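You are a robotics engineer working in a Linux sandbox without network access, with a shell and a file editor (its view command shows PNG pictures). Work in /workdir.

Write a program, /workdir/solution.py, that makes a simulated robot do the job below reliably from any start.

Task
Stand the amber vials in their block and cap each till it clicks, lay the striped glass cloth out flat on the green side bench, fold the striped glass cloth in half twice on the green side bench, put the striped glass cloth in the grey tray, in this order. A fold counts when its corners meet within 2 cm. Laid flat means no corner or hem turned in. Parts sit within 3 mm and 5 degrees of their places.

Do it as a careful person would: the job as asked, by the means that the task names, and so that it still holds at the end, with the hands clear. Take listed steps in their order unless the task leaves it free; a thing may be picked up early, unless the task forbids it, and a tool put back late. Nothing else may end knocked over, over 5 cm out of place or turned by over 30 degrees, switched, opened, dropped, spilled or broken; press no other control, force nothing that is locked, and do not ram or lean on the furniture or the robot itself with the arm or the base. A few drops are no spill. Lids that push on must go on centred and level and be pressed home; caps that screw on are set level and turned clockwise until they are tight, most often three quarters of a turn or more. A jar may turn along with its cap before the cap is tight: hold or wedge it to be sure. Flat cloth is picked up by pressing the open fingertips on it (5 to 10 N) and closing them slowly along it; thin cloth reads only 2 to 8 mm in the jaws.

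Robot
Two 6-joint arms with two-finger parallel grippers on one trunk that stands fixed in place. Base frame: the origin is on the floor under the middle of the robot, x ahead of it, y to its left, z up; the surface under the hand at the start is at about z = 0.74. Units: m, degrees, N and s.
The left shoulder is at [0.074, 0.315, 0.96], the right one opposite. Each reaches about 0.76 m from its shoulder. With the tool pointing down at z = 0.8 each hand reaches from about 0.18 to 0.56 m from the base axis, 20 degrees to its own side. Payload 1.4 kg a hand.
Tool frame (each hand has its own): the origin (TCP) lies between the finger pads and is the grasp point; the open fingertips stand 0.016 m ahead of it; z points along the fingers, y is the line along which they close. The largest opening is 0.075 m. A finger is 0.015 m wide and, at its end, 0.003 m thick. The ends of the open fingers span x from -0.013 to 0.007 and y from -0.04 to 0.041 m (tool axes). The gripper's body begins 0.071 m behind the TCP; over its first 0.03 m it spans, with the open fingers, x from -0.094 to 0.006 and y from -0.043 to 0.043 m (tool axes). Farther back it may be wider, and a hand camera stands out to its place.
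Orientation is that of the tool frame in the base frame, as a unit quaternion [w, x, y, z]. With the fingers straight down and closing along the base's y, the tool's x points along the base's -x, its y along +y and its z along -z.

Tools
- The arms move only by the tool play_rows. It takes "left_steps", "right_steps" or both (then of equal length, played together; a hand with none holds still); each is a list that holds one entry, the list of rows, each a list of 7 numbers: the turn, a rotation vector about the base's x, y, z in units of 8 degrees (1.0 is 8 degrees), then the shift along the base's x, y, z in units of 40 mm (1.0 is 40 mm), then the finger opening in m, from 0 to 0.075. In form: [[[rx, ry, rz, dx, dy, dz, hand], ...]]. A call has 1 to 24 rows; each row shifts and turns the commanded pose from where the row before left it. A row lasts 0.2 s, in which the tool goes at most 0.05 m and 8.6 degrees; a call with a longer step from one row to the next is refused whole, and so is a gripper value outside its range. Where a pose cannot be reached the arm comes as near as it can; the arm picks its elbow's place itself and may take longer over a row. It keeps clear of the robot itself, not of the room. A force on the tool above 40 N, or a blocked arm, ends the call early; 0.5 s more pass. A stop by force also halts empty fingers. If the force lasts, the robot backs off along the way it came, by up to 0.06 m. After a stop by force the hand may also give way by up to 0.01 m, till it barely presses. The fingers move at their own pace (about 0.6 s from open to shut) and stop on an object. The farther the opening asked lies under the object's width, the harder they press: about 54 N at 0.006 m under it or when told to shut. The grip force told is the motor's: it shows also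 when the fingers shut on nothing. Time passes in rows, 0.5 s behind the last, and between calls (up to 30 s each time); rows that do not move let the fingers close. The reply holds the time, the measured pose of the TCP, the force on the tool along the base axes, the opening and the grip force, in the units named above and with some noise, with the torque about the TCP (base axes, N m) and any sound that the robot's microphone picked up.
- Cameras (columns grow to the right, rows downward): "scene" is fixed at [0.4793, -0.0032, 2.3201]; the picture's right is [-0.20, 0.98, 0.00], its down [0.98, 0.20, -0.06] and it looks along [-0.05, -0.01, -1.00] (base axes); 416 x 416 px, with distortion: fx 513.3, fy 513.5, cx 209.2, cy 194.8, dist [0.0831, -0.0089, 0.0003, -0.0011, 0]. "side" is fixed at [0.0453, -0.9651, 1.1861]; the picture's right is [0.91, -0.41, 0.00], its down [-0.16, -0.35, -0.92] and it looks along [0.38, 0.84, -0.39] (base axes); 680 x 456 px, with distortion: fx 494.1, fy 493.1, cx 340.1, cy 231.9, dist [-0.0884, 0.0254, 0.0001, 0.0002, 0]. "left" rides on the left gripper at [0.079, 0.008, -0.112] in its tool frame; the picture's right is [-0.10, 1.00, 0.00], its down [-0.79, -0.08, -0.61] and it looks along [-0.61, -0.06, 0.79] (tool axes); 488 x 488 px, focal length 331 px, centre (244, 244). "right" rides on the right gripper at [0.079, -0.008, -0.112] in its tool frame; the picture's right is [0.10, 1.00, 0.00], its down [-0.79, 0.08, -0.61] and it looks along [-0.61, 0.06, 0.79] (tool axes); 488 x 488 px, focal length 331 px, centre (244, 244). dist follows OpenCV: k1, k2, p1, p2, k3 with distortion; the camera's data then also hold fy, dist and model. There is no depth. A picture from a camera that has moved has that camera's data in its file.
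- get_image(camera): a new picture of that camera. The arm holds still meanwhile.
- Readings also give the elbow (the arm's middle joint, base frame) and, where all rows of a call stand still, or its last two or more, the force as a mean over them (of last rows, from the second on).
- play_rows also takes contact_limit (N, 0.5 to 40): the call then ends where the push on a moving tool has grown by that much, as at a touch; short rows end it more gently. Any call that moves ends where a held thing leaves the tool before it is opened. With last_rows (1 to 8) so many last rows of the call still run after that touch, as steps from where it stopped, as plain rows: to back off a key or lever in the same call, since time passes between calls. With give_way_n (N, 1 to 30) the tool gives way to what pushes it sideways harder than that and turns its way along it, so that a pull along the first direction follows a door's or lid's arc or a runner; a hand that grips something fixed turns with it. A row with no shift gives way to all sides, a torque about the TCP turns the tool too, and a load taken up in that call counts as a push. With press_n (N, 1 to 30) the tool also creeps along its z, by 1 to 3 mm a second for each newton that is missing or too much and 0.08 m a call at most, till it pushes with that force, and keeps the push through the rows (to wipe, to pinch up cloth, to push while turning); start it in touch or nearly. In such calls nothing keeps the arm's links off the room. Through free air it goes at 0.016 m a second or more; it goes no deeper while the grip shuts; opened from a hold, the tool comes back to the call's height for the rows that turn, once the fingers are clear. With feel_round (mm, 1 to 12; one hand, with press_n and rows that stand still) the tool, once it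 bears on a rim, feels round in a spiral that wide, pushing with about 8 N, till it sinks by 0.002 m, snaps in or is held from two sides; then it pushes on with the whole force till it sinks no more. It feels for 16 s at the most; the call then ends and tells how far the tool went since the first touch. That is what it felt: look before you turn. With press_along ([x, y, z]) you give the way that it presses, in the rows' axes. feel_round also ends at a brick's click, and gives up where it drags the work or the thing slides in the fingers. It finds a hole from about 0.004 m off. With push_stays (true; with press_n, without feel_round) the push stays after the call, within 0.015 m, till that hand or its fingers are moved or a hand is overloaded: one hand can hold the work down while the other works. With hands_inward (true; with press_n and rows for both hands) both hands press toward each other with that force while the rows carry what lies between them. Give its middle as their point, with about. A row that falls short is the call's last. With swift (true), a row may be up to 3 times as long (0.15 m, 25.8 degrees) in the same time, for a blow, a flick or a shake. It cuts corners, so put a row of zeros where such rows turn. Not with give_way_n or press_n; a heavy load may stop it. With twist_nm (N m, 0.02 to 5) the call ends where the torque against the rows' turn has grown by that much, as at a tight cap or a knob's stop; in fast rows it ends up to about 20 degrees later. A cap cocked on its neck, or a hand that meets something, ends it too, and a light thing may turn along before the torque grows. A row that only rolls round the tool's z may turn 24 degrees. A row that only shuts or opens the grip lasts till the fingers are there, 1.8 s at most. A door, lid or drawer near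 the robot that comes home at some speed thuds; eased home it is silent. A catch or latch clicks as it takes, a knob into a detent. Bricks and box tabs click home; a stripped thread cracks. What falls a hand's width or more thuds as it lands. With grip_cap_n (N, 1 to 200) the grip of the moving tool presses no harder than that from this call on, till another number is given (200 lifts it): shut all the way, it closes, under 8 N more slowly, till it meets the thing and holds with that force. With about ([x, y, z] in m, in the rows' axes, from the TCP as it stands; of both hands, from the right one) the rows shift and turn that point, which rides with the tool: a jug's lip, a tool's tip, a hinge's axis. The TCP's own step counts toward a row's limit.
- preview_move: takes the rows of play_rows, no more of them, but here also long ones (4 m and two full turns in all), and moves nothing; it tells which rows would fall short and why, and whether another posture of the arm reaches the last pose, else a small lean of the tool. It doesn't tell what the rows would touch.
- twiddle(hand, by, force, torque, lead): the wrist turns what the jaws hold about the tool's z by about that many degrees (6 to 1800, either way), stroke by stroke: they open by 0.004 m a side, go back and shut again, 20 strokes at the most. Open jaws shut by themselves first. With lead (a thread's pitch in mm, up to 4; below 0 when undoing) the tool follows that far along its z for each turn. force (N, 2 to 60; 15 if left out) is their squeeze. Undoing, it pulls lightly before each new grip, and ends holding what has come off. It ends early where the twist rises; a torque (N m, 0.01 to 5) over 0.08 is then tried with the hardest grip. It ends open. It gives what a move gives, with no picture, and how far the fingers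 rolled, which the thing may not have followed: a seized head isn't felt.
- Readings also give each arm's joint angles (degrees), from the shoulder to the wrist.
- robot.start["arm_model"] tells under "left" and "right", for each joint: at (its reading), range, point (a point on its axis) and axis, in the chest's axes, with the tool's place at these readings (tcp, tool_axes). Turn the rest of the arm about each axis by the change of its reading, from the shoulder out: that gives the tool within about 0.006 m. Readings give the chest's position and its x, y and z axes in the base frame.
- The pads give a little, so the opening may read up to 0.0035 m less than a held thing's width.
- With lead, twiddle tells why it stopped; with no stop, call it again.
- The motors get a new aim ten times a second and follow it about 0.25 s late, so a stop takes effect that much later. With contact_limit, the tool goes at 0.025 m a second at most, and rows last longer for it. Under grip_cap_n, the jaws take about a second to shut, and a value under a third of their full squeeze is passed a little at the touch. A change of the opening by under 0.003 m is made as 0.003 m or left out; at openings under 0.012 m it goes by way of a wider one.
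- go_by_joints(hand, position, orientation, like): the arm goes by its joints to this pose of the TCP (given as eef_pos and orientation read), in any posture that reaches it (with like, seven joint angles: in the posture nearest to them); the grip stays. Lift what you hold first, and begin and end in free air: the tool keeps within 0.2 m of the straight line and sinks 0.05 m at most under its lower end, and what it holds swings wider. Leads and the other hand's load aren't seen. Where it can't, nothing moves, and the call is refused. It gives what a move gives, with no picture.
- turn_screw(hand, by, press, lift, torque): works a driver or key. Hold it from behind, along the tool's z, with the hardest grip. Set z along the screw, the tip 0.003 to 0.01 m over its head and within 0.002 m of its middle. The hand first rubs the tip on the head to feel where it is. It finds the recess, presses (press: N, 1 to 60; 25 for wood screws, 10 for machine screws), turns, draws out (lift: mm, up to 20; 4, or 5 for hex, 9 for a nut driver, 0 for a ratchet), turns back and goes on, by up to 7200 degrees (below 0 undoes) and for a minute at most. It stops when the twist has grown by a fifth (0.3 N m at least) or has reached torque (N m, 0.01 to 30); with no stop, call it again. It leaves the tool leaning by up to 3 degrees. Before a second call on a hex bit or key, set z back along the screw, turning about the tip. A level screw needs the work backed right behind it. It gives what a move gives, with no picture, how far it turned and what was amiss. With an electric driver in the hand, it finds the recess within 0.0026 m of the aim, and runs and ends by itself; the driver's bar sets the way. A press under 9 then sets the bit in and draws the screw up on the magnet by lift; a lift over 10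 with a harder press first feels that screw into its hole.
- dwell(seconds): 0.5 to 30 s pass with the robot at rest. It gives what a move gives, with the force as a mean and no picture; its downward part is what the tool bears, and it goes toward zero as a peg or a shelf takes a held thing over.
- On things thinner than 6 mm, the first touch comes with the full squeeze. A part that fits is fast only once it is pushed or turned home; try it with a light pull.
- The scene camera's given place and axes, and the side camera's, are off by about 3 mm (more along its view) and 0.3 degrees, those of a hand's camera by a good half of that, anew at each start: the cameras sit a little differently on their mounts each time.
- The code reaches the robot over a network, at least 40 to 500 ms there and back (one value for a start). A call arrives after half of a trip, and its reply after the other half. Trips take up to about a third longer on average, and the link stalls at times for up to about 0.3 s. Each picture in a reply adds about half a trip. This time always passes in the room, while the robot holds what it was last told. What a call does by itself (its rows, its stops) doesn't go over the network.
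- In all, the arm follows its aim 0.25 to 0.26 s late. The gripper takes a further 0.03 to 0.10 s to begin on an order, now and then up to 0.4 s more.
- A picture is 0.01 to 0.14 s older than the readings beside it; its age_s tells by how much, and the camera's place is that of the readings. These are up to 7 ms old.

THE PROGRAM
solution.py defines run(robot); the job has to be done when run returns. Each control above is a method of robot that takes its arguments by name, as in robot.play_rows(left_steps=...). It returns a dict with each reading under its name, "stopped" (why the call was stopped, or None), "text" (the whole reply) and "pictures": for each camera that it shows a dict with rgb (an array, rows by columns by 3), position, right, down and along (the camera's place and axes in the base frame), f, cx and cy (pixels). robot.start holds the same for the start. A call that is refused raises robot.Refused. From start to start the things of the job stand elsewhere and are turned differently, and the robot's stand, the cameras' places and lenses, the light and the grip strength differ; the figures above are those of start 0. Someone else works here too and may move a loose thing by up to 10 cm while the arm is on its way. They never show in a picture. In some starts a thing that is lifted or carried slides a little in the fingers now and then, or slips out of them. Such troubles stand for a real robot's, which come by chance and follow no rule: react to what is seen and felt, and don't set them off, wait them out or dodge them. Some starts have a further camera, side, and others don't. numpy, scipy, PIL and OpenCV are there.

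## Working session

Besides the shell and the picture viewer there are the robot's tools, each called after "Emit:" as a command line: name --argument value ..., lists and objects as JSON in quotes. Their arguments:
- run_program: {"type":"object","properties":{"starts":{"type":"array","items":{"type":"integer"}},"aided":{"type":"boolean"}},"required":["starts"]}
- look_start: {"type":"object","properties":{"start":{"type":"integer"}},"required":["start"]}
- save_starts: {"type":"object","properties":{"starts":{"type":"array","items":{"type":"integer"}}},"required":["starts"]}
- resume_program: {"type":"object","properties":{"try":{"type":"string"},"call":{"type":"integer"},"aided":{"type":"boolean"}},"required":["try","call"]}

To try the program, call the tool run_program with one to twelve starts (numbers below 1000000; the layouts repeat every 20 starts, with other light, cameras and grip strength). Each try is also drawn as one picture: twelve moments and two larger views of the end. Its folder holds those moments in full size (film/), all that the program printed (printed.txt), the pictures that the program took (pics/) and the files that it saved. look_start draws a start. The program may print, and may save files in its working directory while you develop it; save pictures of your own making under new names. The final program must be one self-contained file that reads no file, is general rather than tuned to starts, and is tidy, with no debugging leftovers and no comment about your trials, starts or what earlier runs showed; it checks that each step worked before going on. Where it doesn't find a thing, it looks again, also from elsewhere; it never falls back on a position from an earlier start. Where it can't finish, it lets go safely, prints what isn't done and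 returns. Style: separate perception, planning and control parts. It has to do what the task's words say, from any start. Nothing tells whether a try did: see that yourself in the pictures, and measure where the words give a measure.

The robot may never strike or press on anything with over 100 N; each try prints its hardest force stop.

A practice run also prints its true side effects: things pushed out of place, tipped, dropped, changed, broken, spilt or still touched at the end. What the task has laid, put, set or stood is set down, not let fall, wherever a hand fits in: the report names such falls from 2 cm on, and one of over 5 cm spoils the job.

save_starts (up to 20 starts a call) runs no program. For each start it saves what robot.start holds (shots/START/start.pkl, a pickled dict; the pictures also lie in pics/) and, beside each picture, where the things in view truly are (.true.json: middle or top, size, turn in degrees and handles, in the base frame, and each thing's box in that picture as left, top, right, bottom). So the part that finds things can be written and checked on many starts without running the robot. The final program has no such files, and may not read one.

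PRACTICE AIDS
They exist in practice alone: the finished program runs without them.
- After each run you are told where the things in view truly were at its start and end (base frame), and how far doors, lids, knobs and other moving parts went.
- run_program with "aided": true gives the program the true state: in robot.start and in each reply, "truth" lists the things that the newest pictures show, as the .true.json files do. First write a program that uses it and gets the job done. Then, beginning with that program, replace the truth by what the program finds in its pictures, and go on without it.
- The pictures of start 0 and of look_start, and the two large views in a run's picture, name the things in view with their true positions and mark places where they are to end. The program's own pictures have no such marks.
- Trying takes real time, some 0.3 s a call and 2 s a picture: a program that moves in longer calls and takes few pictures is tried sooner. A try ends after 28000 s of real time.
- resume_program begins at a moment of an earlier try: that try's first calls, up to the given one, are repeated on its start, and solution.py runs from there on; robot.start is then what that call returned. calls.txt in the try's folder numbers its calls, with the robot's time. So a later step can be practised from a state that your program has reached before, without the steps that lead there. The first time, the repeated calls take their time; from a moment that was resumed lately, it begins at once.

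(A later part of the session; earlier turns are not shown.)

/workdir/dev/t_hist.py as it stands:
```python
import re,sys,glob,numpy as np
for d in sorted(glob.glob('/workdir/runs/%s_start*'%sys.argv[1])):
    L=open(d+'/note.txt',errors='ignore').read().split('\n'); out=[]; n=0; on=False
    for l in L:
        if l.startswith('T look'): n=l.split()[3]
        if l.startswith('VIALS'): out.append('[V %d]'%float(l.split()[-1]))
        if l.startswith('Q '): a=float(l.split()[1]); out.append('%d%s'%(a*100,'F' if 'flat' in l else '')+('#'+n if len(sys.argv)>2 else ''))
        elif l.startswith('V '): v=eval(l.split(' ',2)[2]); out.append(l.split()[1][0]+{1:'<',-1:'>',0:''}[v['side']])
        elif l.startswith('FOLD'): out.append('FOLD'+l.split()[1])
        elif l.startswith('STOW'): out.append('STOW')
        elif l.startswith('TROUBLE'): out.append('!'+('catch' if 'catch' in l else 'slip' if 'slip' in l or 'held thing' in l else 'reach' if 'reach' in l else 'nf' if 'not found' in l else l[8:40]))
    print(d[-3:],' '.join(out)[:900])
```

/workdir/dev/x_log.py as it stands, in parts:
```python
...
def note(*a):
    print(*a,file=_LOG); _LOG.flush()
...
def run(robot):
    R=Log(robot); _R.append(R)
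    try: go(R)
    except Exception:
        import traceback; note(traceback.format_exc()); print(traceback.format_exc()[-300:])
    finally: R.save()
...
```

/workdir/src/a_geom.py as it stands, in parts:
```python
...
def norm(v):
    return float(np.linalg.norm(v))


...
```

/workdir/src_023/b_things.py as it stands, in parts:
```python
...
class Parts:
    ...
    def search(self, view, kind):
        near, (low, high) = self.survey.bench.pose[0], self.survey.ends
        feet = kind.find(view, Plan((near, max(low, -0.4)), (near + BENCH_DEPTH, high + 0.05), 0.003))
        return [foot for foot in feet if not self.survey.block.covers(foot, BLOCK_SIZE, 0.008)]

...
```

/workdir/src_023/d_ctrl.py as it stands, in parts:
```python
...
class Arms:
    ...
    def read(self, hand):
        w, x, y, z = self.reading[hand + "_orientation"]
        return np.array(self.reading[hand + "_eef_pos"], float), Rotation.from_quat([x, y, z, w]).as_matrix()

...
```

Emit:
run_program --starts '[218,208,216,238,230,258,250,248,278,268,270,276]' --aided true

```text
start 218: the program ran to its end; ended at 1329 s after 811 calls; force stops 0; side effects: none; picture: runs/026_start218/film.png
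truly, at the start (base frame, m): amber vial middle [0.415, 0.571, 0.766], turned -3.0 degrees; amber vial middle [0.334, 0.459, 0.766], turned 7.0 degrees; amber vial middle [0.418, 0.4, 0.766], turned 104.0 degrees; amber vial middle [0.485, 0.53, 0.766], turned -175.0 degrees; white snap cap middle [0.326, 0.281, 0.746], turned -18.0 degrees; white snap cap middle [0.351, 0.355, 0.746], turned 41.0 degrees; white snap cap middle [0.385, 0.458, 0.746], turned -88.0 degrees; white snap cap middle [0.616, 0.37, 0.746], turned 100.0 degrees; striped glass cloth middle [0.52, 0.01, 0.762], its own corners [[0.621, 0.027, 0.741], [0.6, -0.076, 0.746], [0.477, 0.024, 0.754], [0.429, 0.136, 0.745]], 27% lying open; green side bench top [0.592, 0.01, 0.74], turned -90.0 degrees; grey tray top [0.558, -0.298, 0.744], turned -90.0 degrees; long vial block middle [0.492, 0.38, 0.751], turned -90.0 degrees
truly, at the end (base frame, m): amber vial middle [0.415, 0.571, 0.766], turned -3.0 degrees; amber vial middle [0.334, 0.459, 0.766], turned 7.0 degrees; amber vial middle [0.418, 0.4, 0.766], turned 104.0 degrees; amber vial middle [0.485, 0.53, 0.766], turned -175.0 degrees; white snap cap middle [0.326, 0.281, 0.746], turned -18.0 degrees; white snap cap middle [0.351, 0.355, 0.746], turned 41.0 degrees; white snap cap middle [0.385, 0.458, 0.746], turned -88.0 degrees; white snap cap middle [0.616, 0.37, 0.746], turned 100.0 degrees; striped glass cloth middle [0.543, -0.299, 0.75], its own corners [[0.629, -0.391, 0.749], [0.676, -0.375, 0.745], [0.643, -0.394, 0.75], [0.648, -0.357, 0.763]], 28% lying open; green side bench top [0.592, 0.01, 0.74], turned -90.0 degrees; grey tray top [0.556, -0.3, 0.744], turned -90.0 degrees; long vial block middle [0.492, 0.38, 0.751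], turned -90.0 degrees

start 208: the program ran to its end; ended at 793 s after 522 calls; force stops 2, the hardest at 40 N; side effects: none; picture: runs/026_start208/film.png
truly, at the start (base frame, m): amber vial middle [0.352, 0.773, 0.766], turned 168.0 degrees; amber vial middle [0.424, 0.754, 0.766], turned 126.0 degrees; amber vial middle [0.639, 0.532, 0.766], turned -143.0 degrees; amber vial middle [0.301, 0.307, 0.766], turned -81.0 degrees; white snap cap middle [0.403, 0.313, 0.746], turned -37.0 degrees; white snap cap middle [0.514, 0.544, 0.746], turned 130.0 degrees; white snap cap middle [0.313, 0.543, 0.746], turned 125.0 degrees; white snap cap middle [0.49, 0.682, 0.746], turned 89.0 degrees; striped glass cloth middle [0.458, 0.165, 0.761], its own corners [[0.574, 0.171, 0.741], [0.547, 0.069, 0.747], [0.44, 0.181, 0.794], [0.399, 0.3, 0.741]], 26% lying open; green side bench top [0.492, 0.16, 0.74], turned -90.0 degrees; grey tray top [0.455, -0.147, 0.744], turned -90.0 degrees; grey tray middle [0.455, -0.147, 0.755], turned -90.0 degrees; long vial block middle [0.392, 0.53, 0.751], turned -90.0 degrees
truly, at the end (base frame, m): amber vial middle [0.352, 0.773, 0.766], turned 168.0 degrees; amber vial middle [0.424, 0.754, 0.766], turned 126.0 degrees; amber vial middle [0.639, 0.532, 0.766], turned -143.0 degrees; amber vial middle [0.301, 0.307, 0.766], turned -81.0 degrees; white snap cap middle [0.403, 0.313, 0.746], turned -37.0 degrees; white snap cap middle [0.514, 0.544, 0.746], turned 130.0 degrees; white snap cap middle [0.313, 0.543, 0.746], turned 125.0 degrees; white snap cap middle [0.49, 0.682, 0.746], turned 89.0 degrees; striped glass cloth middle [0.482, -0.445, 0.757], its own corners [[0.623, -0.33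, 0.741], [0.515, -0.585, 0.745], [0.529, -0.557, 0.745], [0.549, -0.31, 0.748]], 33% lying open; green side bench top [0.492, 0.16, 0.74], turned -90.0 degrees; grey tray top [0.441, -0.467, 0.744], turned -91.0 degrees; long vial block middle [0.392, 0.53, 0.751], turned -90.0 degrees; grey tray middle [0.441, -0.467, 0.755], turned -91.0 degrees

start 216: the program ran to its end; ended at 715 s after 513 calls; force stops 2, the hardest at 40 N; side effects: none; picture: runs/026_start216/film.png
truly, at the start (base frame, m): amber vial middle [0.381, 0.581, 0.766], turned 13.0 degrees; amber vial middle [0.554, 0.512, 0.766], turned 167.0 degrees; amber vial middle [0.365, 0.385, 0.766], turned 48.0 degrees; amber vial middle [0.319, 0.278, 0.766], turned 15.0 degrees; white snap cap middle [0.306, 0.455, 0.746], turned 66.0 degrees; white snap cap middle [0.335, 0.53, 0.746], turned -110.0 degrees; white snap cap middle [0.601, 0.393, 0.746], turned 14.0 degrees; white snap cap middle [0.386, 0.285, 0.746], turned 176.0 degrees; striped glass cloth middle [0.521, 0.083, 0.763], its own corners [[0.627, 0.048, 0.741], [0.546, -0.036, 0.741], [0.489, 0.108, 0.79], [0.51, 0.217, 0.743]], 24% lying open; green side bench top [0.542, 0.11, 0.74], turned -90.0 degrees; grey tray top [0.527, -0.203, 0.744], turned -96.0 degrees; long vial block middle [0.442, 0.48, 0.751], turned -90.0 degrees; grey tray middle [0.527, -0.203, 0.755], turned -96.0 degrees
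truly, at the end (base frame, m): amber vial middle [0.381, 0.581, 0.766], turned 13.0 degrees; amber vial middle [0.554, 0.512, 0.766], turned 167.0 degrees; amber vial middle [0.365, 0.385, 0.766], turned 48.0 degrees; amber vial middle [0.319, 0.278, 0.766], turned 15.0 degrees; white snap cap middle [0.306, 0.455, 0.746], turned 66.0 degrees; white snap cap middle [0.335, 0.53, 0.746], turned -110.0 degrees; white snap cap middle [0.601, 0.393, 0.746], turned 14.0 degrees; white snap cap middle [0.386, 0.285, 0.746], turned 176.0 degrees; striped glass cloth middle [0.483, -0.471, 0.759], its own corners [[0.534, -0.536, 0.745], [0.539, -0.325, 0.741], [0.603, -0.441, 0.741], [0.536, -0.534, 0.746]], 30% lying open; green side bench top [0.542, 0.11, 0.74], turned -90.0 degrees; grey tray top [0.442, -0.501, 0.744], turned -90.0 degrees; grey tray middle [0.442, -0.501, 0.755], turned -90.0 degrees; long vial block middle [0.442, 0.48, 0.751], turned -90.0 degrees

start 238: the program ran to its end; ended at 1192 s after 663 calls; force stops 0; side effects: none; picture: runs/026_start238/film.png
truly, at the start (base frame, m): amber vial middle [0.415, 0.571, 0.766], turned -3.0 degrees; amber vial middle [0.334, 0.459, 0.766], turned 7.0 degrees; amber vial middle [0.418, 0.4, 0.766], turned 104.0 degrees; amber vial middle [0.485, 0.53, 0.766], turned -175.0 degrees; white snap cap middle [0.326, 0.281, 0.746], turned -18.0 degrees; white snap cap middle [0.351, 0.355, 0.746], turned 41.0 degrees; white snap cap middle [0.385, 0.458, 0.746], turned -88.0 degrees; white snap cap middle [0.616, 0.37, 0.746], turned 100.0 degrees; striped glass cloth middle [0.52, 0.01, 0.762], its own corners [[0.621, 0.027, 0.741], [0.6, -0.076, 0.746], [0.477, 0.024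, 0.754], [0.429, 0.136, 0.745]], 27% lying open; green side bench top [0.592, 0.01, 0.74], turned -90.0 degrees; grey tray top [0.558, -0.298, 0.744], turned -90.0 degrees; long vial block middle [0.492, 0.38, 0.751], turned -90.0 degrees
truly, at the end (base frame, m): amber vial middle [0.415, 0.571, 0.766], turned -3.0 degrees; amber vial middle [0.334, 0.459, 0.766], turned 7.0 degrees; amber vial middle [0.418, 0.4, 0.766], turned 104.0 degrees; amber vial middle [0.485, 0.53, 0.766], turned -175.0 degrees; white snap cap middle [0.326, 0.281, 0.746], turned -18.0 degrees; white snap cap middle [0.351, 0.355, 0.746], turned 41.0 degrees; white snap cap middle [0.385, 0.458, 0.746], turned -88.0 degrees; white snap cap middle [0.616, 0.37, 0.746], turned 100.0 degrees; striped glass cloth middle [0.401, -0.039, 0.748], its own corners [[0.512, -0.176, 0.742], [0.477, -0.176, 0.755], [0.439, 0.17, 0.741], [0.448, 0.129, 0.765]], 39% lying open; green side bench top [0.592, 0.01, 0.74], turned -90.0 degrees; grey tray top [0.557, -0.303, 0.744], turned -90.0 degrees; long vial block middle [0.492, 0.38, 0.751], turned -90.0 degrees

start 230: the program ran to its end; ended at 654 s after 424 calls; force stops 2, the hardest at 40 N; side effects: none; picture: runs/026_start230/film.png
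truly, at the start (base frame, m): amber vial middle [0.547, 0.601, 0.766], turned 95.0 degrees; amber vial middle [0.438, 0.768, 0.766], turned -45.0 degrees; amber vial middle [0.282, 0.803, 0.766], turned 100.0 degrees; amber vial middle [0.566, 0.736, 0.766], turned -168.0 degrees; white snap cap middle [0.317, 0.576, 0.746], turned -165.0 degrees; white snap cap middle [0.291, 0.678, 0.746], turned -72.0 degrees; white snap cap middle [0.506, 0.534, 0.746], turned -97.0 degrees; white snap cap middle [0.394, 0.395, 0.746], turned -45.0 degrees; striped glass cloth middle [0.405, 0.214, 0.762], its own corners [[0.516, 0.213, 0.741], [0.479, 0.123, 0.741], [0.381, 0.224, 0.754], [0.354, 0.362, 0.743]], 25% lying open; green side bench top [0.492, 0.26, 0.74], turned -90.0 degrees; grey tray top [0.52, -0.15, 0.744], turned -116.0 degrees; long vial block middle [0.392, 0.63, 0.751], turned -90.0 degrees; grey tray middle [0.52, -0.15, 0.755], turned -116.0 degrees
truly, at the end (base frame, m): amber vial middle [0.547, 0.601, 0.766], turned 95.0 degrees; amber vial middle [0.438, 0.768, 0.766], turned -45.0 degrees; amber vial middle [0.282, 0.803, 0.766], turned 100.0 degrees; amber vial middle [0.566, 0.736, 0.766], turned -168.0 degrees; white snap cap middle [0.317, 0.576, 0.746], turned -165.0 degrees; white snap cap middle [0.291, 0.678, 0.746], turned -72.0 degrees; white snap cap middle [0.506, 0.534, 0.746], turned -97.0 degrees; white snap cap middle [0.394, 0.395, 0.746], turned -45.0 degrees; striped glass cloth middle [0.492, 0.111, 0.753], its own corners [[0.459, 0.014, 0.77], [0.389, 0.069, 0.744], [0.546, 0.333, 0.752], [0.445, 0.129, 0.741]], 33% lying open; green side bench top [0.492, 0.26, 0.74], turned -90.0 degrees; grey tray top [0.518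, -0.154, 0.744], turned -116.0 degrees; long vial block middle [0.392, 0.63, 0.751], turned -90.0 degrees; blue box middle [0.142, -0.785, 0.767], turned -90.0 degrees

start 258: the program ran to its end; ended at 736 s after 509 calls; force stops 3, the hardest at 40 N; side effects: none; picture: runs/026_start258/film.png
truly, at the start (base frame, m): amber vial middle [0.415, 0.571, 0.766], turned -3.0 degrees; amber vial middle [0.334, 0.459, 0.766], turned 7.0 degrees; amber vial middle [0.418, 0.4, 0.766], turned 104.0 degrees; amber vial middle [0.485, 0.53, 0.766], turned -175.0 degrees; white snap cap middle [0.326, 0.281, 0.746], turned -18.0 degrees; white snap cap middle [0.351, 0.355, 0.746], turned 41.0 degrees; white snap cap middle [0.385, 0.458, 0.746], turned -88.0 degrees; white snap cap middle [0.616, 0.37, 0.746], turned 100.0 degrees; striped glass cloth middle [0.52, 0.01, 0.762], its own corners [[0.621, 0.027, 0.741], [0.6, -0.076, 0.746], [0.477, 0.024, 0.754], [0.429, 0.136, 0.745]], 27% lying open; green side bench top [0.592, 0.01, 0.74], turned -90.0 degrees; grey tray top [0.558, -0.298, 0.744], turned -90.0 degrees; long vial block middle [0.492, 0.38, 0.751], turned -90.0 degrees; grey tray middle [0.558, -0.298, 0.755], turned -90.0 degrees
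truly, at the end (base frame, m): amber vial middle [0.415, 0.571, 0.766], turned -3.0 degrees; amber vial middle [0.334, 0.459, 0.766], turned 7.0 degrees; amber vial middle [0.418, 0.4, 0.766], turned 104.0 degrees; amber vial middle [0.485, 0.53, 0.766], turned -175.0 degrees; white snap cap middle [0.326, 0.281, 0.746], turned -18.0 degrees; white snap cap middle [0.351, 0.355, 0.746], turned 41.0 degrees; white snap cap middle [0.385, 0.458, 0.746], turned -88.0 degrees; white snap cap middle [0.616, 0.37, 0.746], turned 100.0 degrees; striped glass cloth middle [0.555, -0.307, 0.749], its own corners [[0.657, -0.327, 0.745], [0.67, -0.385, 0.745], [0.671, -0.388, 0.746], [0.662, -0.388, 0.758]], 26% lying open; green side bench top [0.592, 0.01, 0.74], turned -90.0 degrees; grey tray top [0.558, -0.304, 0.744], turned -90.0 degrees; long vial block middle [0.492, 0.38, 0.751], turned -90.0 degrees

start 250: the program ran to its end; ended at 945 s after 473 calls; force stops 1, the hardest at 40 N; side effects: none; picture: runs/026_start250/film.png
truly, at the start (base frame, m): amber vial middle [0.547, 0.601, 0.766], turned 95.0 degrees; amber vial middle [0.438, 0.768, 0.766], turned -45.0 degrees; amber vial middle [0.282, 0.803, 0.766], turned 100.0 degrees; amber vial middle [0.566, 0.736, 0.766], turned -168.0 degrees; white snap cap middle [0.317, 0.576, 0.746], turned -165.0 degrees; white snap cap middle [0.291, 0.678, 0.746], turned -72.0 degrees; white snap cap middle [0.506, 0.534, 0.746], turned -97.0 degrees; white snap cap middle [0.394, 0.395, 0.746], turned -45.0 degrees; striped glass cloth middle [0.405, 0.214, 0.762], its own corners [[0.516, 0.213, 0.741], [0.479, 0.123, 0.741], [0.381, 0.224, 0.754], [0.354, 0.362, 0.743]], 25%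 lying open; green side bench top [0.492, 0.26, 0.74], turned -90.0 degrees; grey tray top [0.52, -0.15, 0.744], turned -116.0 degrees; long vial block middle [0.392, 0.63, 0.751], turned -90.0 degrees; grey tray middle [0.52, -0.15, 0.755], turned -116.0 degrees
truly, at the end (base frame, m): amber vial middle [0.547, 0.601, 0.766], turned 95.0 degrees; amber vial middle [0.438, 0.768, 0.766], turned -45.0 degrees; amber vial middle [0.282, 0.803, 0.766], turned 100.0 degrees; amber vial middle [0.566, 0.736, 0.766], turned -168.0 degrees; white snap cap middle [0.317, 0.576, 0.746], turned -165.0 degrees; white snap cap middle [0.291, 0.678, 0.746], turned -72.0 degrees; white snap cap middle [0.506, 0.534, 0.746], turned -97.0 degrees; white snap cap middle [0.393, 0.395, 0.746], turned -47.0 degrees; striped glass cloth middle [0.393, 0.107, 0.756], its own corners [[0.535, 0.139, 0.745], [0.322, 0.096, 0.741], [0.369, 0.134, 0.741], [0.519, 0.145, 0.744]], 22% lying open; green side bench top [0.492, 0.26, 0.74], turned -90.0 degrees; grey tray top [0.519, -0.153, 0.744], turned -115.0 degrees; long vial block middle [0.392, 0.63, 0.751], turned -90.0 degrees; blue box middle [0.142, -0.785, 0.767], turned -90.0 degrees

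start 248: the program ran to its end; ended at 1117 s after 785 calls; force stops 1, the hardest at 40 N; side effects: none; picture: runs/026_start248/film.png
truly, at the start (base frame, m): amber vial middle [0.352, 0.773, 0.766], turned 168.0 degrees; amber vial middle [0.424, 0.754, 0.766], turned 126.0 degrees; amber vial middle [0.639, 0.532, 0.766], turned -143.0 degrees; amber vial middle [0.301, 0.307, 0.766], turned -81.0 degrees; white snap cap middle [0.403, 0.313, 0.746], turned -37.0 degrees; white snap cap middle [0.514, 0.544, 0.746], turned 130.0 degrees; white snap cap middle [0.313, 0.543, 0.746], turned 125.0 degrees; white snap cap middle [0.49, 0.682, 0.746], turned 89.0 degrees; striped glass cloth middle [0.458, 0.165, 0.761], its own corners [[0.574, 0.171, 0.741], [0.547, 0.069, 0.747], [0.44, 0.181, 0.794], [0.399, 0.3, 0.741]], 26% lying open; green side bench top [0.492, 0.16, 0.74], turned -90.0 degrees; grey tray top [0.455, -0.147, 0.744], turned -90.0 degrees; grey tray middle [0.455, -0.147, 0.755], turned -90.0 degrees; long vial block middle [0.392, 0.53, 0.751], turned -90.0 degrees
truly, at the end (base frame, m): amber vial middle [0.352, 0.773, 0.766], turned 168.0 degrees; amber vial middle [0.424, 0.754, 0.766], turned 126.0 degrees; amber vial middle [0.639, 0.532, 0.766], turned -143.0 degrees; amber vial middle [0.301, 0.307, 0.766], turned -81.0 degrees; white snap cap middle [0.403, 0.313, 0.746], turned -37.0 degrees; white snap cap middle [0.514, 0.544, 0.746], turned 130.0 degrees; white snap cap middle [0.313, 0.543, 0.746], turned 125.0 degrees; white snap cap middle [0.49, 0.682, 0.746], turned 89.0 degrees; striped glass cloth middle [0.442, -0.444, 0.757], its own corners [[0.598, -0.416, 0.767], [0.463, -0.569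, 0.745], [0.537, -0.545, 0.747], [0.551, -0.308, 0.781]], 32% lying open; green side bench top [0.492, 0.16, 0.74], turned -90.0 degrees; grey tray top [0.418, -0.445, 0.744], turned -97.0 degrees; long vial block middle [0.392, 0.53, 0.751], turned -90.0 degrees; grey tray middle [0.418, -0.445, 0.755], turned -97.0 degrees

start 278: the program ran to its end; ended at 748 s after 515 calls; force stops 2, the hardest at 40 N; side effects: none; picture: runs/026_start278/film.png
truly, at the start (base frame, m): amber vial middle [0.415, 0.571, 0.766], turned -3.0 degrees; amber vial middle [0.334, 0.459, 0.766], turned 7.0 degrees; amber vial middle [0.418, 0.4, 0.766], turned 104.0 degrees; amber vial middle [0.485, 0.53, 0.766], turned -175.0 degrees; white snap cap middle [0.326, 0.281, 0.746], turned -18.0 degrees; white snap cap middle [0.351, 0.355, 0.746], turned 41.0 degrees; white snap cap middle [0.385, 0.458, 0.746], turned -88.0 degrees; white snap cap middle [0.616, 0.37, 0.746], turned 100.0 degrees; striped glass cloth middle [0.52, 0.01, 0.762], its own corners [[0.621, 0.027, 0.741], [0.6, -0.076, 0.746], [0.477, 0.024, 0.754], [0.429, 0.136, 0.745]], 27% lying open; green side bench top [0.592, 0.01, 0.74], turned -90.0 degrees; grey tray top [0.558, -0.298, 0.744], turned -90.0 degrees; long vial block middle [0.492, 0.38, 0.751], turned -90.0 degrees
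truly, at the end (base frame, m): amber vial middle [0.415, 0.571, 0.766], turned -3.0 degrees; amber vial middle [0.334, 0.459, 0.766], turned 7.0 degrees; amber vial middle [0.418, 0.4, 0.766], turned 104.0 degrees; amber vial middle [0.485, 0.53, 0.766], turned -175.0 degrees; white snap cap middle [0.326, 0.281, 0.746], turned -18.0 degrees; white snap cap middle [0.351, 0.355, 0.746], turned 41.0 degrees; white snap cap middle [0.385, 0.458, 0.746], turned -88.0 degrees; white snap cap middle [0.616, 0.37, 0.746], turned 100.0 degrees; striped glass cloth middle [0.573, -0.274, 0.757], its own corners [[0.601, -0.295, 0.754], [0.613, -0.261, 0.746], [0.687, -0.176, 0.741], [0.612, -0.36, 0.745]], 29% lying open; green side bench top [0.592, 0.01, 0.74], turned -90.0 degrees; grey tray top [0.557, -0.306, 0.744], turned -88.0 degrees; long vial block middle [0.492, 0.38, 0.751], turned -90.0 degrees; grey tray middle [0.557, -0.306, 0.755], turned -88.0 degrees

start 268: the program ran to its end; ended at 796 s after 486 calls; force stops 0; side effects: none; picture: runs/026_start268/film.png
truly, at the start (base frame, m): amber vial middle [0.352, 0.773, 0.766], turned 168.0 degrees; amber vial middle [0.424, 0.754, 0.766], turned 126.0 degrees; amber vial middle [0.639, 0.532, 0.766], turned -143.0 degrees; amber vial middle [0.301, 0.307, 0.766], turned -81.0 degrees; white snap cap middle [0.403, 0.313, 0.746], turned -37.0 degrees; white snap cap middle [0.514, 0.544, 0.746], turned 130.0 degrees; white snap cap middle [0.313, 0.543, 0.746], turned 125.0 degrees; white snap cap middle [0.49, 0.682, 0.746], turned 89.0 degrees; striped glass cloth middle [0.458, 0.165, 0.761], its own corners [[0.574, 0.171, 0.741], [0.547, 0.069, 0.747], [0.44, 0.181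, 0.794], [0.399, 0.3, 0.741]], 26% lying open; grey tray top [0.455, -0.147, 0.744], turned -90.0 degrees; grey tray middle [0.455, -0.147, 0.755], turned -90.0 degrees; long vial block middle [0.392, 0.53, 0.751], turned -90.0 degrees
truly, at the end (base frame, m): amber vial middle [0.352, 0.773, 0.766], turned 168.0 degrees; amber vial middle [0.424, 0.754, 0.766], turned 126.0 degrees; amber vial middle [0.639, 0.532, 0.766], turned -143.0 degrees; amber vial middle [0.301, 0.307, 0.766], turned -81.0 degrees; white snap cap middle [0.403, 0.313, 0.746], turned -37.0 degrees; white snap cap middle [0.514, 0.544, 0.746], turned 130.0 degrees; white snap cap middle [0.313, 0.543, 0.746], turned 125.0 degrees; white snap cap middle [0.49, 0.682, 0.746], turned 89.0 degrees; striped glass cloth middle [0.4, 0.042, 0.751], its own corners [[0.47, -0.029, 0.772], [0.513, 0.043, 0.741], [0.272, 0.241, 0.742], [0.361, 0.02, 0.742]], 38% lying open; green side bench top [0.492, 0.16, 0.74], turned -90.0 degrees; grey tray top [0.461, -0.157, 0.744], turned -90.0 degrees; long vial block middle [0.392, 0.53, 0.751], turned -90.0 degrees

start 270: the program ran to its end; ended at 977 s after 592 calls; force stops 3, the hardest at 40 N; side effects: none; picture: runs/026_start270/film.png
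truly, at the start (base frame, m): amber vial middle [0.547, 0.601, 0.766], turned 95.0 degrees; amber vial middle [0.438, 0.768, 0.766], turned -45.0 degrees; amber vial middle [0.282, 0.803, 0.766], turned 100.0 degrees; amber vial middle [0.566, 0.736, 0.766], turned -168.0 degrees; white snap cap middle [0.317, 0.576, 0.746], turned -165.0 degrees; white snap cap middle [0.291, 0.678, 0.746], turned -72.0 degrees; white snap cap middle [0.506, 0.534, 0.746], turned -97.0 degrees; white snap cap middle [0.394, 0.395, 0.746], turned -45.0 degrees; striped glass cloth middle [0.405, 0.214, 0.762], its own corners [[0.516, 0.213, 0.741], [0.479, 0.123, 0.741], [0.381, 0.224, 0.754], [0.354, 0.362, 0.743]], 25% lying open; green side bench top [0.492, 0.26, 0.74], turned -90.0 degrees; grey tray top [0.52, -0.15, 0.744], turned -116.0 degrees; long vial block middle [0.392, 0.63, 0.751], turned -90.0 degrees; grey tray middle [0.52, -0.15, 0.755], turned -116.0 degrees
truly, at the end (base frame, m): amber vial middle [0.547, 0.601, 0.766], turned 95.0 degrees; amber vial middle [0.438, 0.768, 0.766], turned -45.0 degrees; amber vial middle [0.282, 0.803, 0.766], turned 100.0 degrees; amber vial middle [0.566, 0.736, 0.766], turned -168.0 degrees; white snap cap middle [0.317, 0.576, 0.746], turned -165.0 degrees; white snap cap middle [0.291, 0.678, 0.746], turned -72.0 degrees; white snap cap middle [0.506, 0.534, 0.746], turned -97.0 degrees; white snap cap middle [0.394, 0.395, 0.746], turned -45.0 degrees; striped glass cloth middle [0.564, -0.155, 0.758], its own corners [[0.574, -0.234, 0.758], [0.595, -0.107, 0.748], [0.707, -0.142, 0.741], [0.592, -0.26, 0.745]], 24% lying open; green side bench top [0.492, 0.26, 0.74], turned -90.0 degrees; grey tray top [0.52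, -0.157, 0.744], turned -116.0 degrees; long vial block middle [0.392, 0.63, 0.751], turned -90.0 degrees; blue box middle [0.142, -0.785, 0.767], turned -90.0 degrees

start 276: the program ran to its end; ended at 826 s after 569 calls; force stops 0; side effects: none; picture: runs/026_start276/film.png
truly, at the start (base frame, m): amber vial middle [0.381, 0.581, 0.766], turned 13.0 degrees; amber vial middle [0.554, 0.512, 0.766], turned 167.0 degrees; amber vial middle [0.365, 0.385, 0.766], turned 48.0 degrees; amber vial middle [0.319, 0.278, 0.766], turned 15.0 degrees; white snap cap middle [0.306, 0.455, 0.746], turned 66.0 degrees; white snap cap middle [0.335, 0.53, 0.746], turned -110.0 degrees; white snap cap middle [0.601, 0.393, 0.746], turned 14.0 degrees; white snap cap middle [0.386, 0.285, 0.746], turned 176.0 degrees; striped glass cloth middle [0.521, 0.083, 0.763], its own corners [[0.627, 0.048, 0.741], [0.546, -0.036, 0.741], [0.489, 0.108, 0.79], [0.51, 0.217, 0.743]], 24% lying open; green side bench top [0.542, 0.11, 0.74], turned -90.0 degrees; grey tray top [0.527, -0.203, 0.744], turned -96.0 degrees; long vial block middle [0.442, 0.48, 0.751], turned -90.0 degrees; grey tray middle [0.527, -0.203, 0.755], turned -96.0 degrees
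truly, at the end (base frame, m): amber vial middle [0.381, 0.581, 0.766], turned 13.0 degrees; amber vial middle [0.554, 0.512, 0.766], turned 167.0 degrees; amber vial middle [0.365, 0.385, 0.766], turned 48.0 degrees; amber vial middle [0.319, 0.278, 0.766], turned 15.0 degrees; white snap cap middle [0.306, 0.455, 0.746], turned 66.0 degrees; white snap cap middle [0.335, 0.53, 0.746], turned -110.0 degrees; white snap cap middle [0.601, 0.393, 0.746], turned 14.0 degrees; white snap cap middle [0.386, 0.285, 0.746], turned 176.0 degrees; striped glass cloth middle [0.501, -0.209, 0.754], its own corners [[0.565, -0.264, 0.746], [0.623, -0.273, 0.745], [0.62, -0.291, 0.75], [0.621, -0.282, 0.761]], 25% lying open; green side bench top [0.542, 0.11, 0.74], turned -90.0 degrees; grey tray top [0.528, -0.21, 0.744], turned -96.0 degrees; long vial block middle [0.442, 0.48, 0.751], turned -90.0 degrees
```

```bash
cd /workdir; grep -h CAP runs/026_start*/note.txt | tr '\n' ' '; echo; python3 dev/t_hist.py 026; cat > dev/t_f2.py <<'E'
import re,sys,glob,numpy as np
def C(l): return np.array(eval(re.search(r'\[\[.*\]\]',l).group(0)),float)
def off(c,ref=None):
    return ' '.join('%d-%d:%s'%(i,j,str((c[i]-c[j]).astype(int).tolist()).replace(' ','')) for i,j in ref)
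for d in sorted(glob.glob('/workdir/runs/%s_start*'%sys.argv[1])):
    L=open(d+'/note.txt',errors='ignore').read().split('\n'); cur=None; last=None
    for i,l in enumerate(L):
        if l.startswith(('FOLD','STOW','PART','DRAW','AGAIN')): cur=dict(head=l,before=last,ev=[],up=None,tip=None)
        if cur and l.startswith('TROUBLE'): cur['ev'].append('!'+l[8:40])
        if cur and l.startswith('  lifted'): cur['ev'].append([round(float(x)*1e3,1) for x in re.findall(r'0\.\d+',l)])
        if cur and l.startswith('  up'): cur['tip']=np.array(re.findall(r'-?\d+\.',l)[:3],float)
        if cur and l.startswith('T up') and '[[' in l: cur['up']=C(l)
        if l.startswith('T look') and '[[' in l:
            last=C(l)
            if cur:
                k=cur['head'].split('{')[0].strip()
                if k in sys.argv[2:]:
                    c=last; s=d[-3:]+' #'+l.split()[3]+' '+re.sub("[{}':,]",'',cur['head']).replace('.0 ',' ')+' '+str(cur['ev'])
                    if k in('FOLD 1','DRAW'): print(s,off(c,((0,1),(3,2))),'len',[int(np.linalg.norm(c[a]-c[b])) for a,b in((0,3),(1,2))],'before',[int(np.linalg.norm(cur['before'][a]-cur['before'][b])) for a,b in((0,1),(3,2),(0,3),(1,2))])
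                    else:
                        print(s); b=cur['before']
                        print('      before',off(b,((0,1),(3,2))+(((0,3),(1,2)) if k in('AGAIN','STOW') else ())),'| up',(cur['up']-cur['tip']).astype(int).tolist() if cur['up'] is not None else '')
                        print('      after ',off(c,((0,1),(3,2))+(((0,3),(1,2)) if k!='PART' else ())))
                cur=None
E
python3 dev/t_f2.py 026 "FOLD 1"
```

```text
CAP 12.0 CAP 12.0 CAP 12.0 CAP 200.0 CAP 200.0 CAP 12.0 CAP 12.0 CAP 12.0 CAP 25.0 CAP 25.0 CAP 25.0 CAP 25.0 
208 26 h 53 e< 65 e> !catch 64 e> 98 e< 99 !spread  FOLD1 50 36 42 45 35 41 45 35 40 46 FOLD2 26 24 24 !slip 24 STOW 26 !nf
216 25 h 45 p 56 e> 98 e< 100F FOLD1 50 33 40 46 41 46 39 45 48 FOLD2 26 25 23 20 STOW !slip 20 STOW 17 !nf
218 26 h 30 p 55 e> 88 e< !slip 35 p 45 p 43 h 28 p 49 p 47 h 37 p 44 p 43 h 35 p 46 e> 91 e< !slip 90 !spread  FOLD1 50 39 44 48 37 43 48 39 45 49 FOLD2 25 27 26 27 STOW 15
230 25 h 48 e> 74 e< !catch 73 e> 71 e< 97F FOLD1 51 FOLD2 21 18 20 20 STOW 24 24 h 24 h !reach
238 27 h 32 p 65 e> 90 e< !slip 91 e< 96 e< 95 !spread  FOLD1 51 FOLD2 27 26 26 25 STOW 14 14 h 27 h 27 p 47 p 56 e> 89 !spread  FOLD1 52 38 44 48 36 41 45
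248 26 h !catch 27 h 28 p 56 e> !slip 37 p !reach 37 p !reach 40 p !catch 41 p !catch 38 p !reach 38 p !reach 41 p !slip 40 p 53 e> 91 e> 98 e> 96 !spread  FOLD1 52 41 48 49 37 44 49 36 41 46 FOLD2 21 !slip 21 !catch 22 !catch 21 STOW !catch 22 STOW 25 !nf
250 25 h 33 p 53 e> 95 e< 98F FOLD1 !catch 98F FOLD1 49 37 42 46 39 44 47 41 46 48 FOLD2 25 22 25
258 27 h 31 p 56 p 56 e> 97F FOLD1 50 38 44 48 35 41 46 37 42 47 FOLD2 26 24 !slip 24 !slip 24 STOW !slip 24 STOW 15
268 26 h 51 e> 73 e< 95 e> 96 e> 95 !spread  FOLD1 52 39 45 49 42 47 37 44 48 FOLD2 28 28 h 25 h 21 p !reach
270 25 h 42 p !catch 42 p !catch 31 p 57 p 53 e> 95 e< 97F FOLD1 51 36 43 48 35 40 46 35 42 46 FOLD2 28 24 18 16 STOW 25
276 25 h 36 p 56 e> 86 e< 97 e> 95 e< 97 !spread  FOLD1 50 34 42 47 39 46 49 36 42 47 FOLD2 25 25 25 25 STOW 16
278 27 h 33 p !catch 34 p 40 e> 86 e< 98F FOLD1 49 35 41 47 38 44 48 37 43 46 FOLD2 27 !slip 27 22 21 STOW 20
208 #204 FOLD 1 lean1 22.0 [[3.4, 2.7]] 0-1:[30,15,-2] 3-2:[-4,-5,-5] len [476, 457] before [310, 331, 471, 455]
216 #177 FOLD 1 lean1 22.0 [[2.7, 2.4]] 0-1:[6,0,0] 3-2:[2,1,6] len [474, 473] before [331, 331, 470, 463]
218 #487 FOLD 1 lean1 22.0 [[2.6, 2.6]] 0-1:[-19,-33,-28] 3-2:[-8,-17,14] len [469, 453] before [280, 305, 466, 385]
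230 #209 FOLD 1 lean1 22.0 [[2.3, 2.3]] 0-1:[-6,-57,7] 3-2:[6,-17,3] len [472, 431] before [321, 328, 473, 464]
238 #232 FOLD 1 lean1 22.0 [[2.1, 2.1]] 0-1:[9,7,-4] 3-2:[-64,-13,22] len [456, 473] before [318, 282, 458, 456]
238 #535 FOLD 1 lean1 22.0 [[2.4, 2.1]] 0-1:[38,0,8] 3-2:[3,-33,23] len [442, 474] before [301, 291, 415, 471]
248 #461 FOLD 1 lean1 22.0 [[2.5, 2.3]] 0-1:[-3,-6,-2] 3-2:[-69,30,-1] len [439, 473] before [322, 305, 446, 463]
250 #178 FOLD 1 lean1 22.0 [[0.0, 2.5], '!the fingers did not catch the cl'] 0-1:[322,-16,2] 3-2:[331,0,-6] len [475, 459] before [325, 331, 470, 467]
250 #199 FOLD 1 lean1 22.0 [[2.3, 2.5]] 0-1:[12,-4,2] 3-2:[4,0,0] len [476, 472] before [322, 331, 475, 459]
258 #174 FOLD 1 lean1 22.0 [[2.7, 2.3]] 0-1:[3,5,0] 3-2:[1,1,10] len [470, 474] before [331, 327, 454, 470]
268 #219 FOLD 1 lean1 22.0 [[2.4, 2.1]] 0-1:[-5,-10,-2] 3-2:[-79,58,-2] len [409, 474] before [327, 295, 438, 468]
270 #269 FOLD 1 lean1 22.0 [[2.2, 2.5]] 0-1:[-34,-18,-2] 3-2:[3,-20,3] len [471, 473] before [322, 326, 468, 466]
276 #240 FOLD 1 lean1 22.0 [[2.5, 2.4]] 0-1:[7,-4,7] 3-2:[-5,-6,17] len [472, 474] before [316, 323, 467, 459]
278 #196 FOLD 1 lean1 22.0 [[2.4, 2.4]] 0-1:[6,-2,1] 3-2:[-6,-9,1] len [466, 473] before [328, 310, 464, 469]
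```

```bash
cd /workdir; python3 dev/t_f2.py 026 "FOLD 2" | cut -c1-200; python3 - <<'E'
import subprocess,re,numpy as np
o=subprocess.run('python3 dev/t_f2.py 026 PART',shell=True,capture_output=True,text=True).stdout.split('\n')
for i in range(0,len(o)-2,3):
    m=re.search(r'up (\[\[.*\]\])',o[i+1])
    if not m: print(o[i]); continue
    u=np.array(eval(m.group(1))); print(o[i].replace('PART share ','').replace('lean2 22','')[:70],'asym03 %d asym12 %d'%(u[0,1]+u[3,1],u[1,1]+u[2,1]),'spans',abs(u[0,1]-u[3,1]),abs(u[1,1]-u[2,1]),'x',u[:,0].tolist())
E
```

```text
208 #399 FOLD 2 share 0.62 press 16 wide2 0.062 lean2 22.0 [[3.4]]
      before 0-1:[31,12,-1] 3-2:[-4,-1,-3] | up [[67, 12, -212], [51, 4, -190], [59, -11, -213], [24, -19, -223]]
      after  0-1:[20,22,-4] 3-2:[-43,25,0] 0-3:[42,-10,0] 1-2:[-21,-7,4]
216 #359 FOLD 2 share 0.62 press 16 wide2 0.062 lean2 22.0 [[10.5]]
      before 0-1:[5,2,-1] 3-2:[0,0,6] | up [[67, -23, -221], [55, -36, -214], [46, 87, -221], [60, 76, -212]]
      after  0-1:[16,88,-1] 3-2:[44,-19,5] 0-3:[4,-22,-5] 1-2:[32,-129,1]
218 #677 FOLD 2 share 0.5 press 8 wide2 0.075 lean2 22.0 [[3.9]]
      before 0-1:[-10,-37,-29] 3-2:[-15,-21,16] | up [[70, -18, -200], [67, -18, -193], [77, 19, -192], [64, 41, -162]]
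      after  0-1:[18,-11,3] 3-2:[-13,-32,16] 0-3:[16,33,-21] 1-2:[-15,12,-8]
230 #235 FOLD 2 share 0.62 press 8 wide2 0.062 lean2 22.0 [[3.3]]
      before 0-1:[-6,-57,7] 3-2:[6,-17,3] | up [[85, -14, -210], [53, 26, -222], [64, 60, -222], [84, 40, -211]]
      after  0-1:[-15,-22,0] 3-2:[15,21,11] 0-3:[-27,-53,-11] 1-2:[3,-10,0]
238 #258 FOLD 2 share 0.62 press 8 wide2 0.075 lean2 22.0 [[3.2]]
      before 0-1:[9,7,-4] 3-2:[-64,-13,22] | up [[59, -20, -218], [30, -28, -214], [81, -28, -210], [53, 32, -201]]
      after  0-1:[32,-2,0] 3-2:[-57,-3,27] 0-3:[19,0,-27] 1-2:[-70,-1,0]
248 #654 FOLD 2 share 0.62 press 16 wide2 0.075 lean2 22.0 [[4.4]]
      before 0-1:[-3,-3,-1] 3-2:[-63,38,-4] | up [[69, 34, -191], [63, 48, -196], [113, -14, -216], [35, 15, -216]]
      after  0-1:[6,-13,-5] 3-2:[-79,76,5] 0-3:[50,-14,-9] 1-2:[-35,75,1]
250 #400 FOLD 2 share 0.5 press 8 wide2 0.062 lean2 22.0 [[3.2]]
      before 0-1:[9,2,-2] 3-2:[4,-9,1] | up [[74, -32, -210], [69, -1, -212], [65, 48, -226], [71, 27, -210]]
      after  0-1:[30,-17,2] 3-2:[18,-28,2] 0-3:[22,-20,-1] 1-2:[10,-31,-1]
258 #363 FOLD 2 share 0.62 press 8 wide2 0.062 lean2 22.0 [[4.6]]
      before 0-1:[2,4,0] 3-2:[0,-3,9] | up [[77, -32, -223], [73, -31, -224], [78, 15, -222], [78, 19, -218]]
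      after  0-1:[0,-8,-1] 3-2:[-2,-7,15] 0-3:[-1,-5,-17] 1-2:[-3,-4,-1]
268 #394 FOLD 2 share 0.62 press 16 wide2 0.062 lean2 22.0 [[9.9]]
      before 0-1:[-4,15,-7] 3-2:[-92,15,-1] | up [[22, 133, -225], [77, 30, -205], [104, -22, -214], [-5, -100, -225]]
      after  0-1:[-142,96,-8] 3-2:[-140,-104,-2] 0-3:[-4,192,0] 1-2:[-2,-8,6]
270 #455 FOLD 2 share 0.5 press 16 wide2 0.075 lean2 22.0 [[3.7]]
      before 0-1:[-33,-20,-1] 3-2:[9,-15,3] | up [[35, 0, -208], [65, 5, -207], [63, 61, -214], [69, 45, -212]]
      after  0-1:[-18,-7,0] 3-2:[1,-22,10] 0-3:[-28,-23,-10] 1-2:[-9,-38,0]
276 #430 FOLD 2 share 0.5 press 8 wide2 0.075 lean2 22.0 [[5.0]]
      before 0-1:[5,-3,5] 3-2:[-5,-10,19] | up [[27, 10, -195], [54, 3, -218], [35, 49, -218], [26, 46, -210]]
      after  0-1:[-17,-40,-4] 3-2:[-11,-4,14] 0-3:[-7,-50,-14] 1-2:[-1,-14,4]
278 #386 FOLD 2 share 0.5 press 16 wide2 0.062 lean2 22.0 [[5.3]]
      before 0-1:[3,2,1] 3-2:[-6,-16,-2] | up [[78, 5, -206], [7, -25, -224], [72, 23, -218], [67, 23, -202]]
      after  0-1:[68,1,0] 3-2:[-11,-10,2] 0-3:[21,-19,-1] 1-2:[-58,-30,1]
208 #229 0.62 press 16 wide2 0.062 .0 [[3.4]] asym03 1 asym12 -9 spans 327 307 x [80, 50, 79, 75]
208 #284 0.62 press 16 wide2 0.075 .0 [[4.4]] asym03 -12 asym12 -21 spans 284 263 x [82, 52, 87, 84]
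208 #343 0.5 press 16 wide2 0.062 .0 [[3.1]] asym03 -5 asym12 -13 spans 309 293 x [82, 51, 73, 70]
216 #201 0.62 press 16 wide2 0.075 .0 [[3.6]] asym03 0 asym12 3 spans 310 313 x [93, 87, 60, 62]
216 #258 0.62 press 8 wide2 0.075 .0 [[5.4]] asym03 -6 asym12 -6 spans 348 350 x [100, 93, 47, 47]
216 #303 0.5 press 16 wide2 0.075 .0 [[4.2]] asym03 28 asym12 27 spans 328 329 x [90, 84, 53, 53]
218 #513 0.62 press 16 wide2 0.062 .0 [[2.9]] asym03 -17 asym12 34 spans 349 340 x [81, 98, 77, 69]
218 #567 0.62 press 16 wide2 0.062 .0 [[3.6]] asym03 -28 asym12 31 spans 290 279 x [72, 88, 85, 75]
218 #621 0.62 press 16 wide2 0.062 .0 [[3.1]] asym03 -27 asym12 32 spans 291 276 x [73, 86, 93, 81]
238 #562 0.5 press 16 wide2 0.062 .0 [[2.8]] asym03 -16 asym12 19 spans 284 325 x [93, 57, 49, 55]
238 #617 0.62 press 8 wide2 0.075 .0 [[3.2]] asym03 -38 asym12 3 spans 280 323 x [108, 73, 64, 69]
248 #486 0.62 press 16 wide2 0.062 .0 [[10.1]] asym03 40 asym12 23 spans 352 373 x [80, 84, 110, 39]
248 #542 0.62 press 8 wide2 0.075 .0 [[9.9]] asym03 36 asym12 17 spans 320 341 x [78, 83, 102, 32]
248 #594 0.62 press 16 wide2 0.062 .0 [[4.0]] asym03 36 asym12 0 spans 294 334 x [67, 70, 110, 47]
250 #227 0.5 press 8 wide2 0.062 .0 [[3.1]] asym03 33 asym12 35 spans 339 347 x [90, 78, 71, 76]
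250 #286 0.62 press 8 wide2 0.075 .0 [[5.2]] asym03 -13 asym12 -5 spans 305 315 x [88, 76, 55, 59]
250 #343 0.62 press 8 wide2 0.075 .0 [[11.0]] asym03 23 asym12 30 spans 349 362 x [107, 96, 67, 71]
258 #201 0.62 press 8 wide2 0.062 .0 [[4.6]] asym03 -8 asym12 -17 spans 324 335 x [86, 83, 87, 88]
258 #256 0.62 press 16 wide2 0.062 .0 [[7.2]] asym03 17 asym12 10 spans 337 348 x [94, 92, 79, 80]
258 #309 0.5 press 8 wide2 0.062 .0 [[4.6]] asym03 6 asym12 4 spans 320 328 x [89, 87, 73, 73]
268 #246 0.62 press 16 wide2 0.075 .0 [[3.6]] asym03 54 asym12 17 spans 268 325 x [84, 88, 107, 24]
268 #299 0.62 press 8 wide2 0.062 .0 [[10.2]] asym03 40 asym12 -3 spans 336 345 x [81, 88, 109, 19]
268 #339 0.5 press 16 wide2 0.062 .0 [[3.3]] asym03 50 asym12 23 spans 256 247 x [98, 102, 119, 26]
270 #295 0.62 press 8 wide2 0.062 .0 [[3.0]] asym03 -10 asym12 29 spans 320 323 x [83, 115, 91, 95]
270 #348 0.62 press 16 wide2 0.075 .0 [[3.5]] asym03 -10 asym12 28 spans 314 316 x [64, 97, 68, 74]
270 #401 0.62 press 8 wide2 0.075 .0 [[4.0]] asym03 18 asym12 53 spans 318 319 x [71, 105, 72, 79]
276 #264 0.62 press 16 wide2 0.075 .0 [[3.4]] asym03 -15 asym12 -6 spans 311 314 x [89, 82, 81, 77]
276 #320 0.5 press 16 wide2 0.075 .0 [[3.9]] asym03 -42 asym12 -31 spans 316 319 x [76, 70, 75, 71]
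276 #373 0.62 press 16 wide2 0.075 .0 [[4.0]] asym03 -4 asym12 6 spans 324 328 x [92, 87, 79, 75]
278 #220 0.62 press 16 wide2 0.075 .0 [[4.9]] asym03 -18 asym12 -3 spans 312 323 x [98, 92, 68, 62]
278 #274 0.5 press 16 wide2 0.075 .0 [[6.6]] asym03 -7 asym12 9 spans 307 319 x [87, 83, 64, 57]
278 #330 0.62 press 16 wide2 0.062 .0 [[4.6]] asym03 5 asym12 20 spans 317 334 x [119, 116, 57, 51]
```

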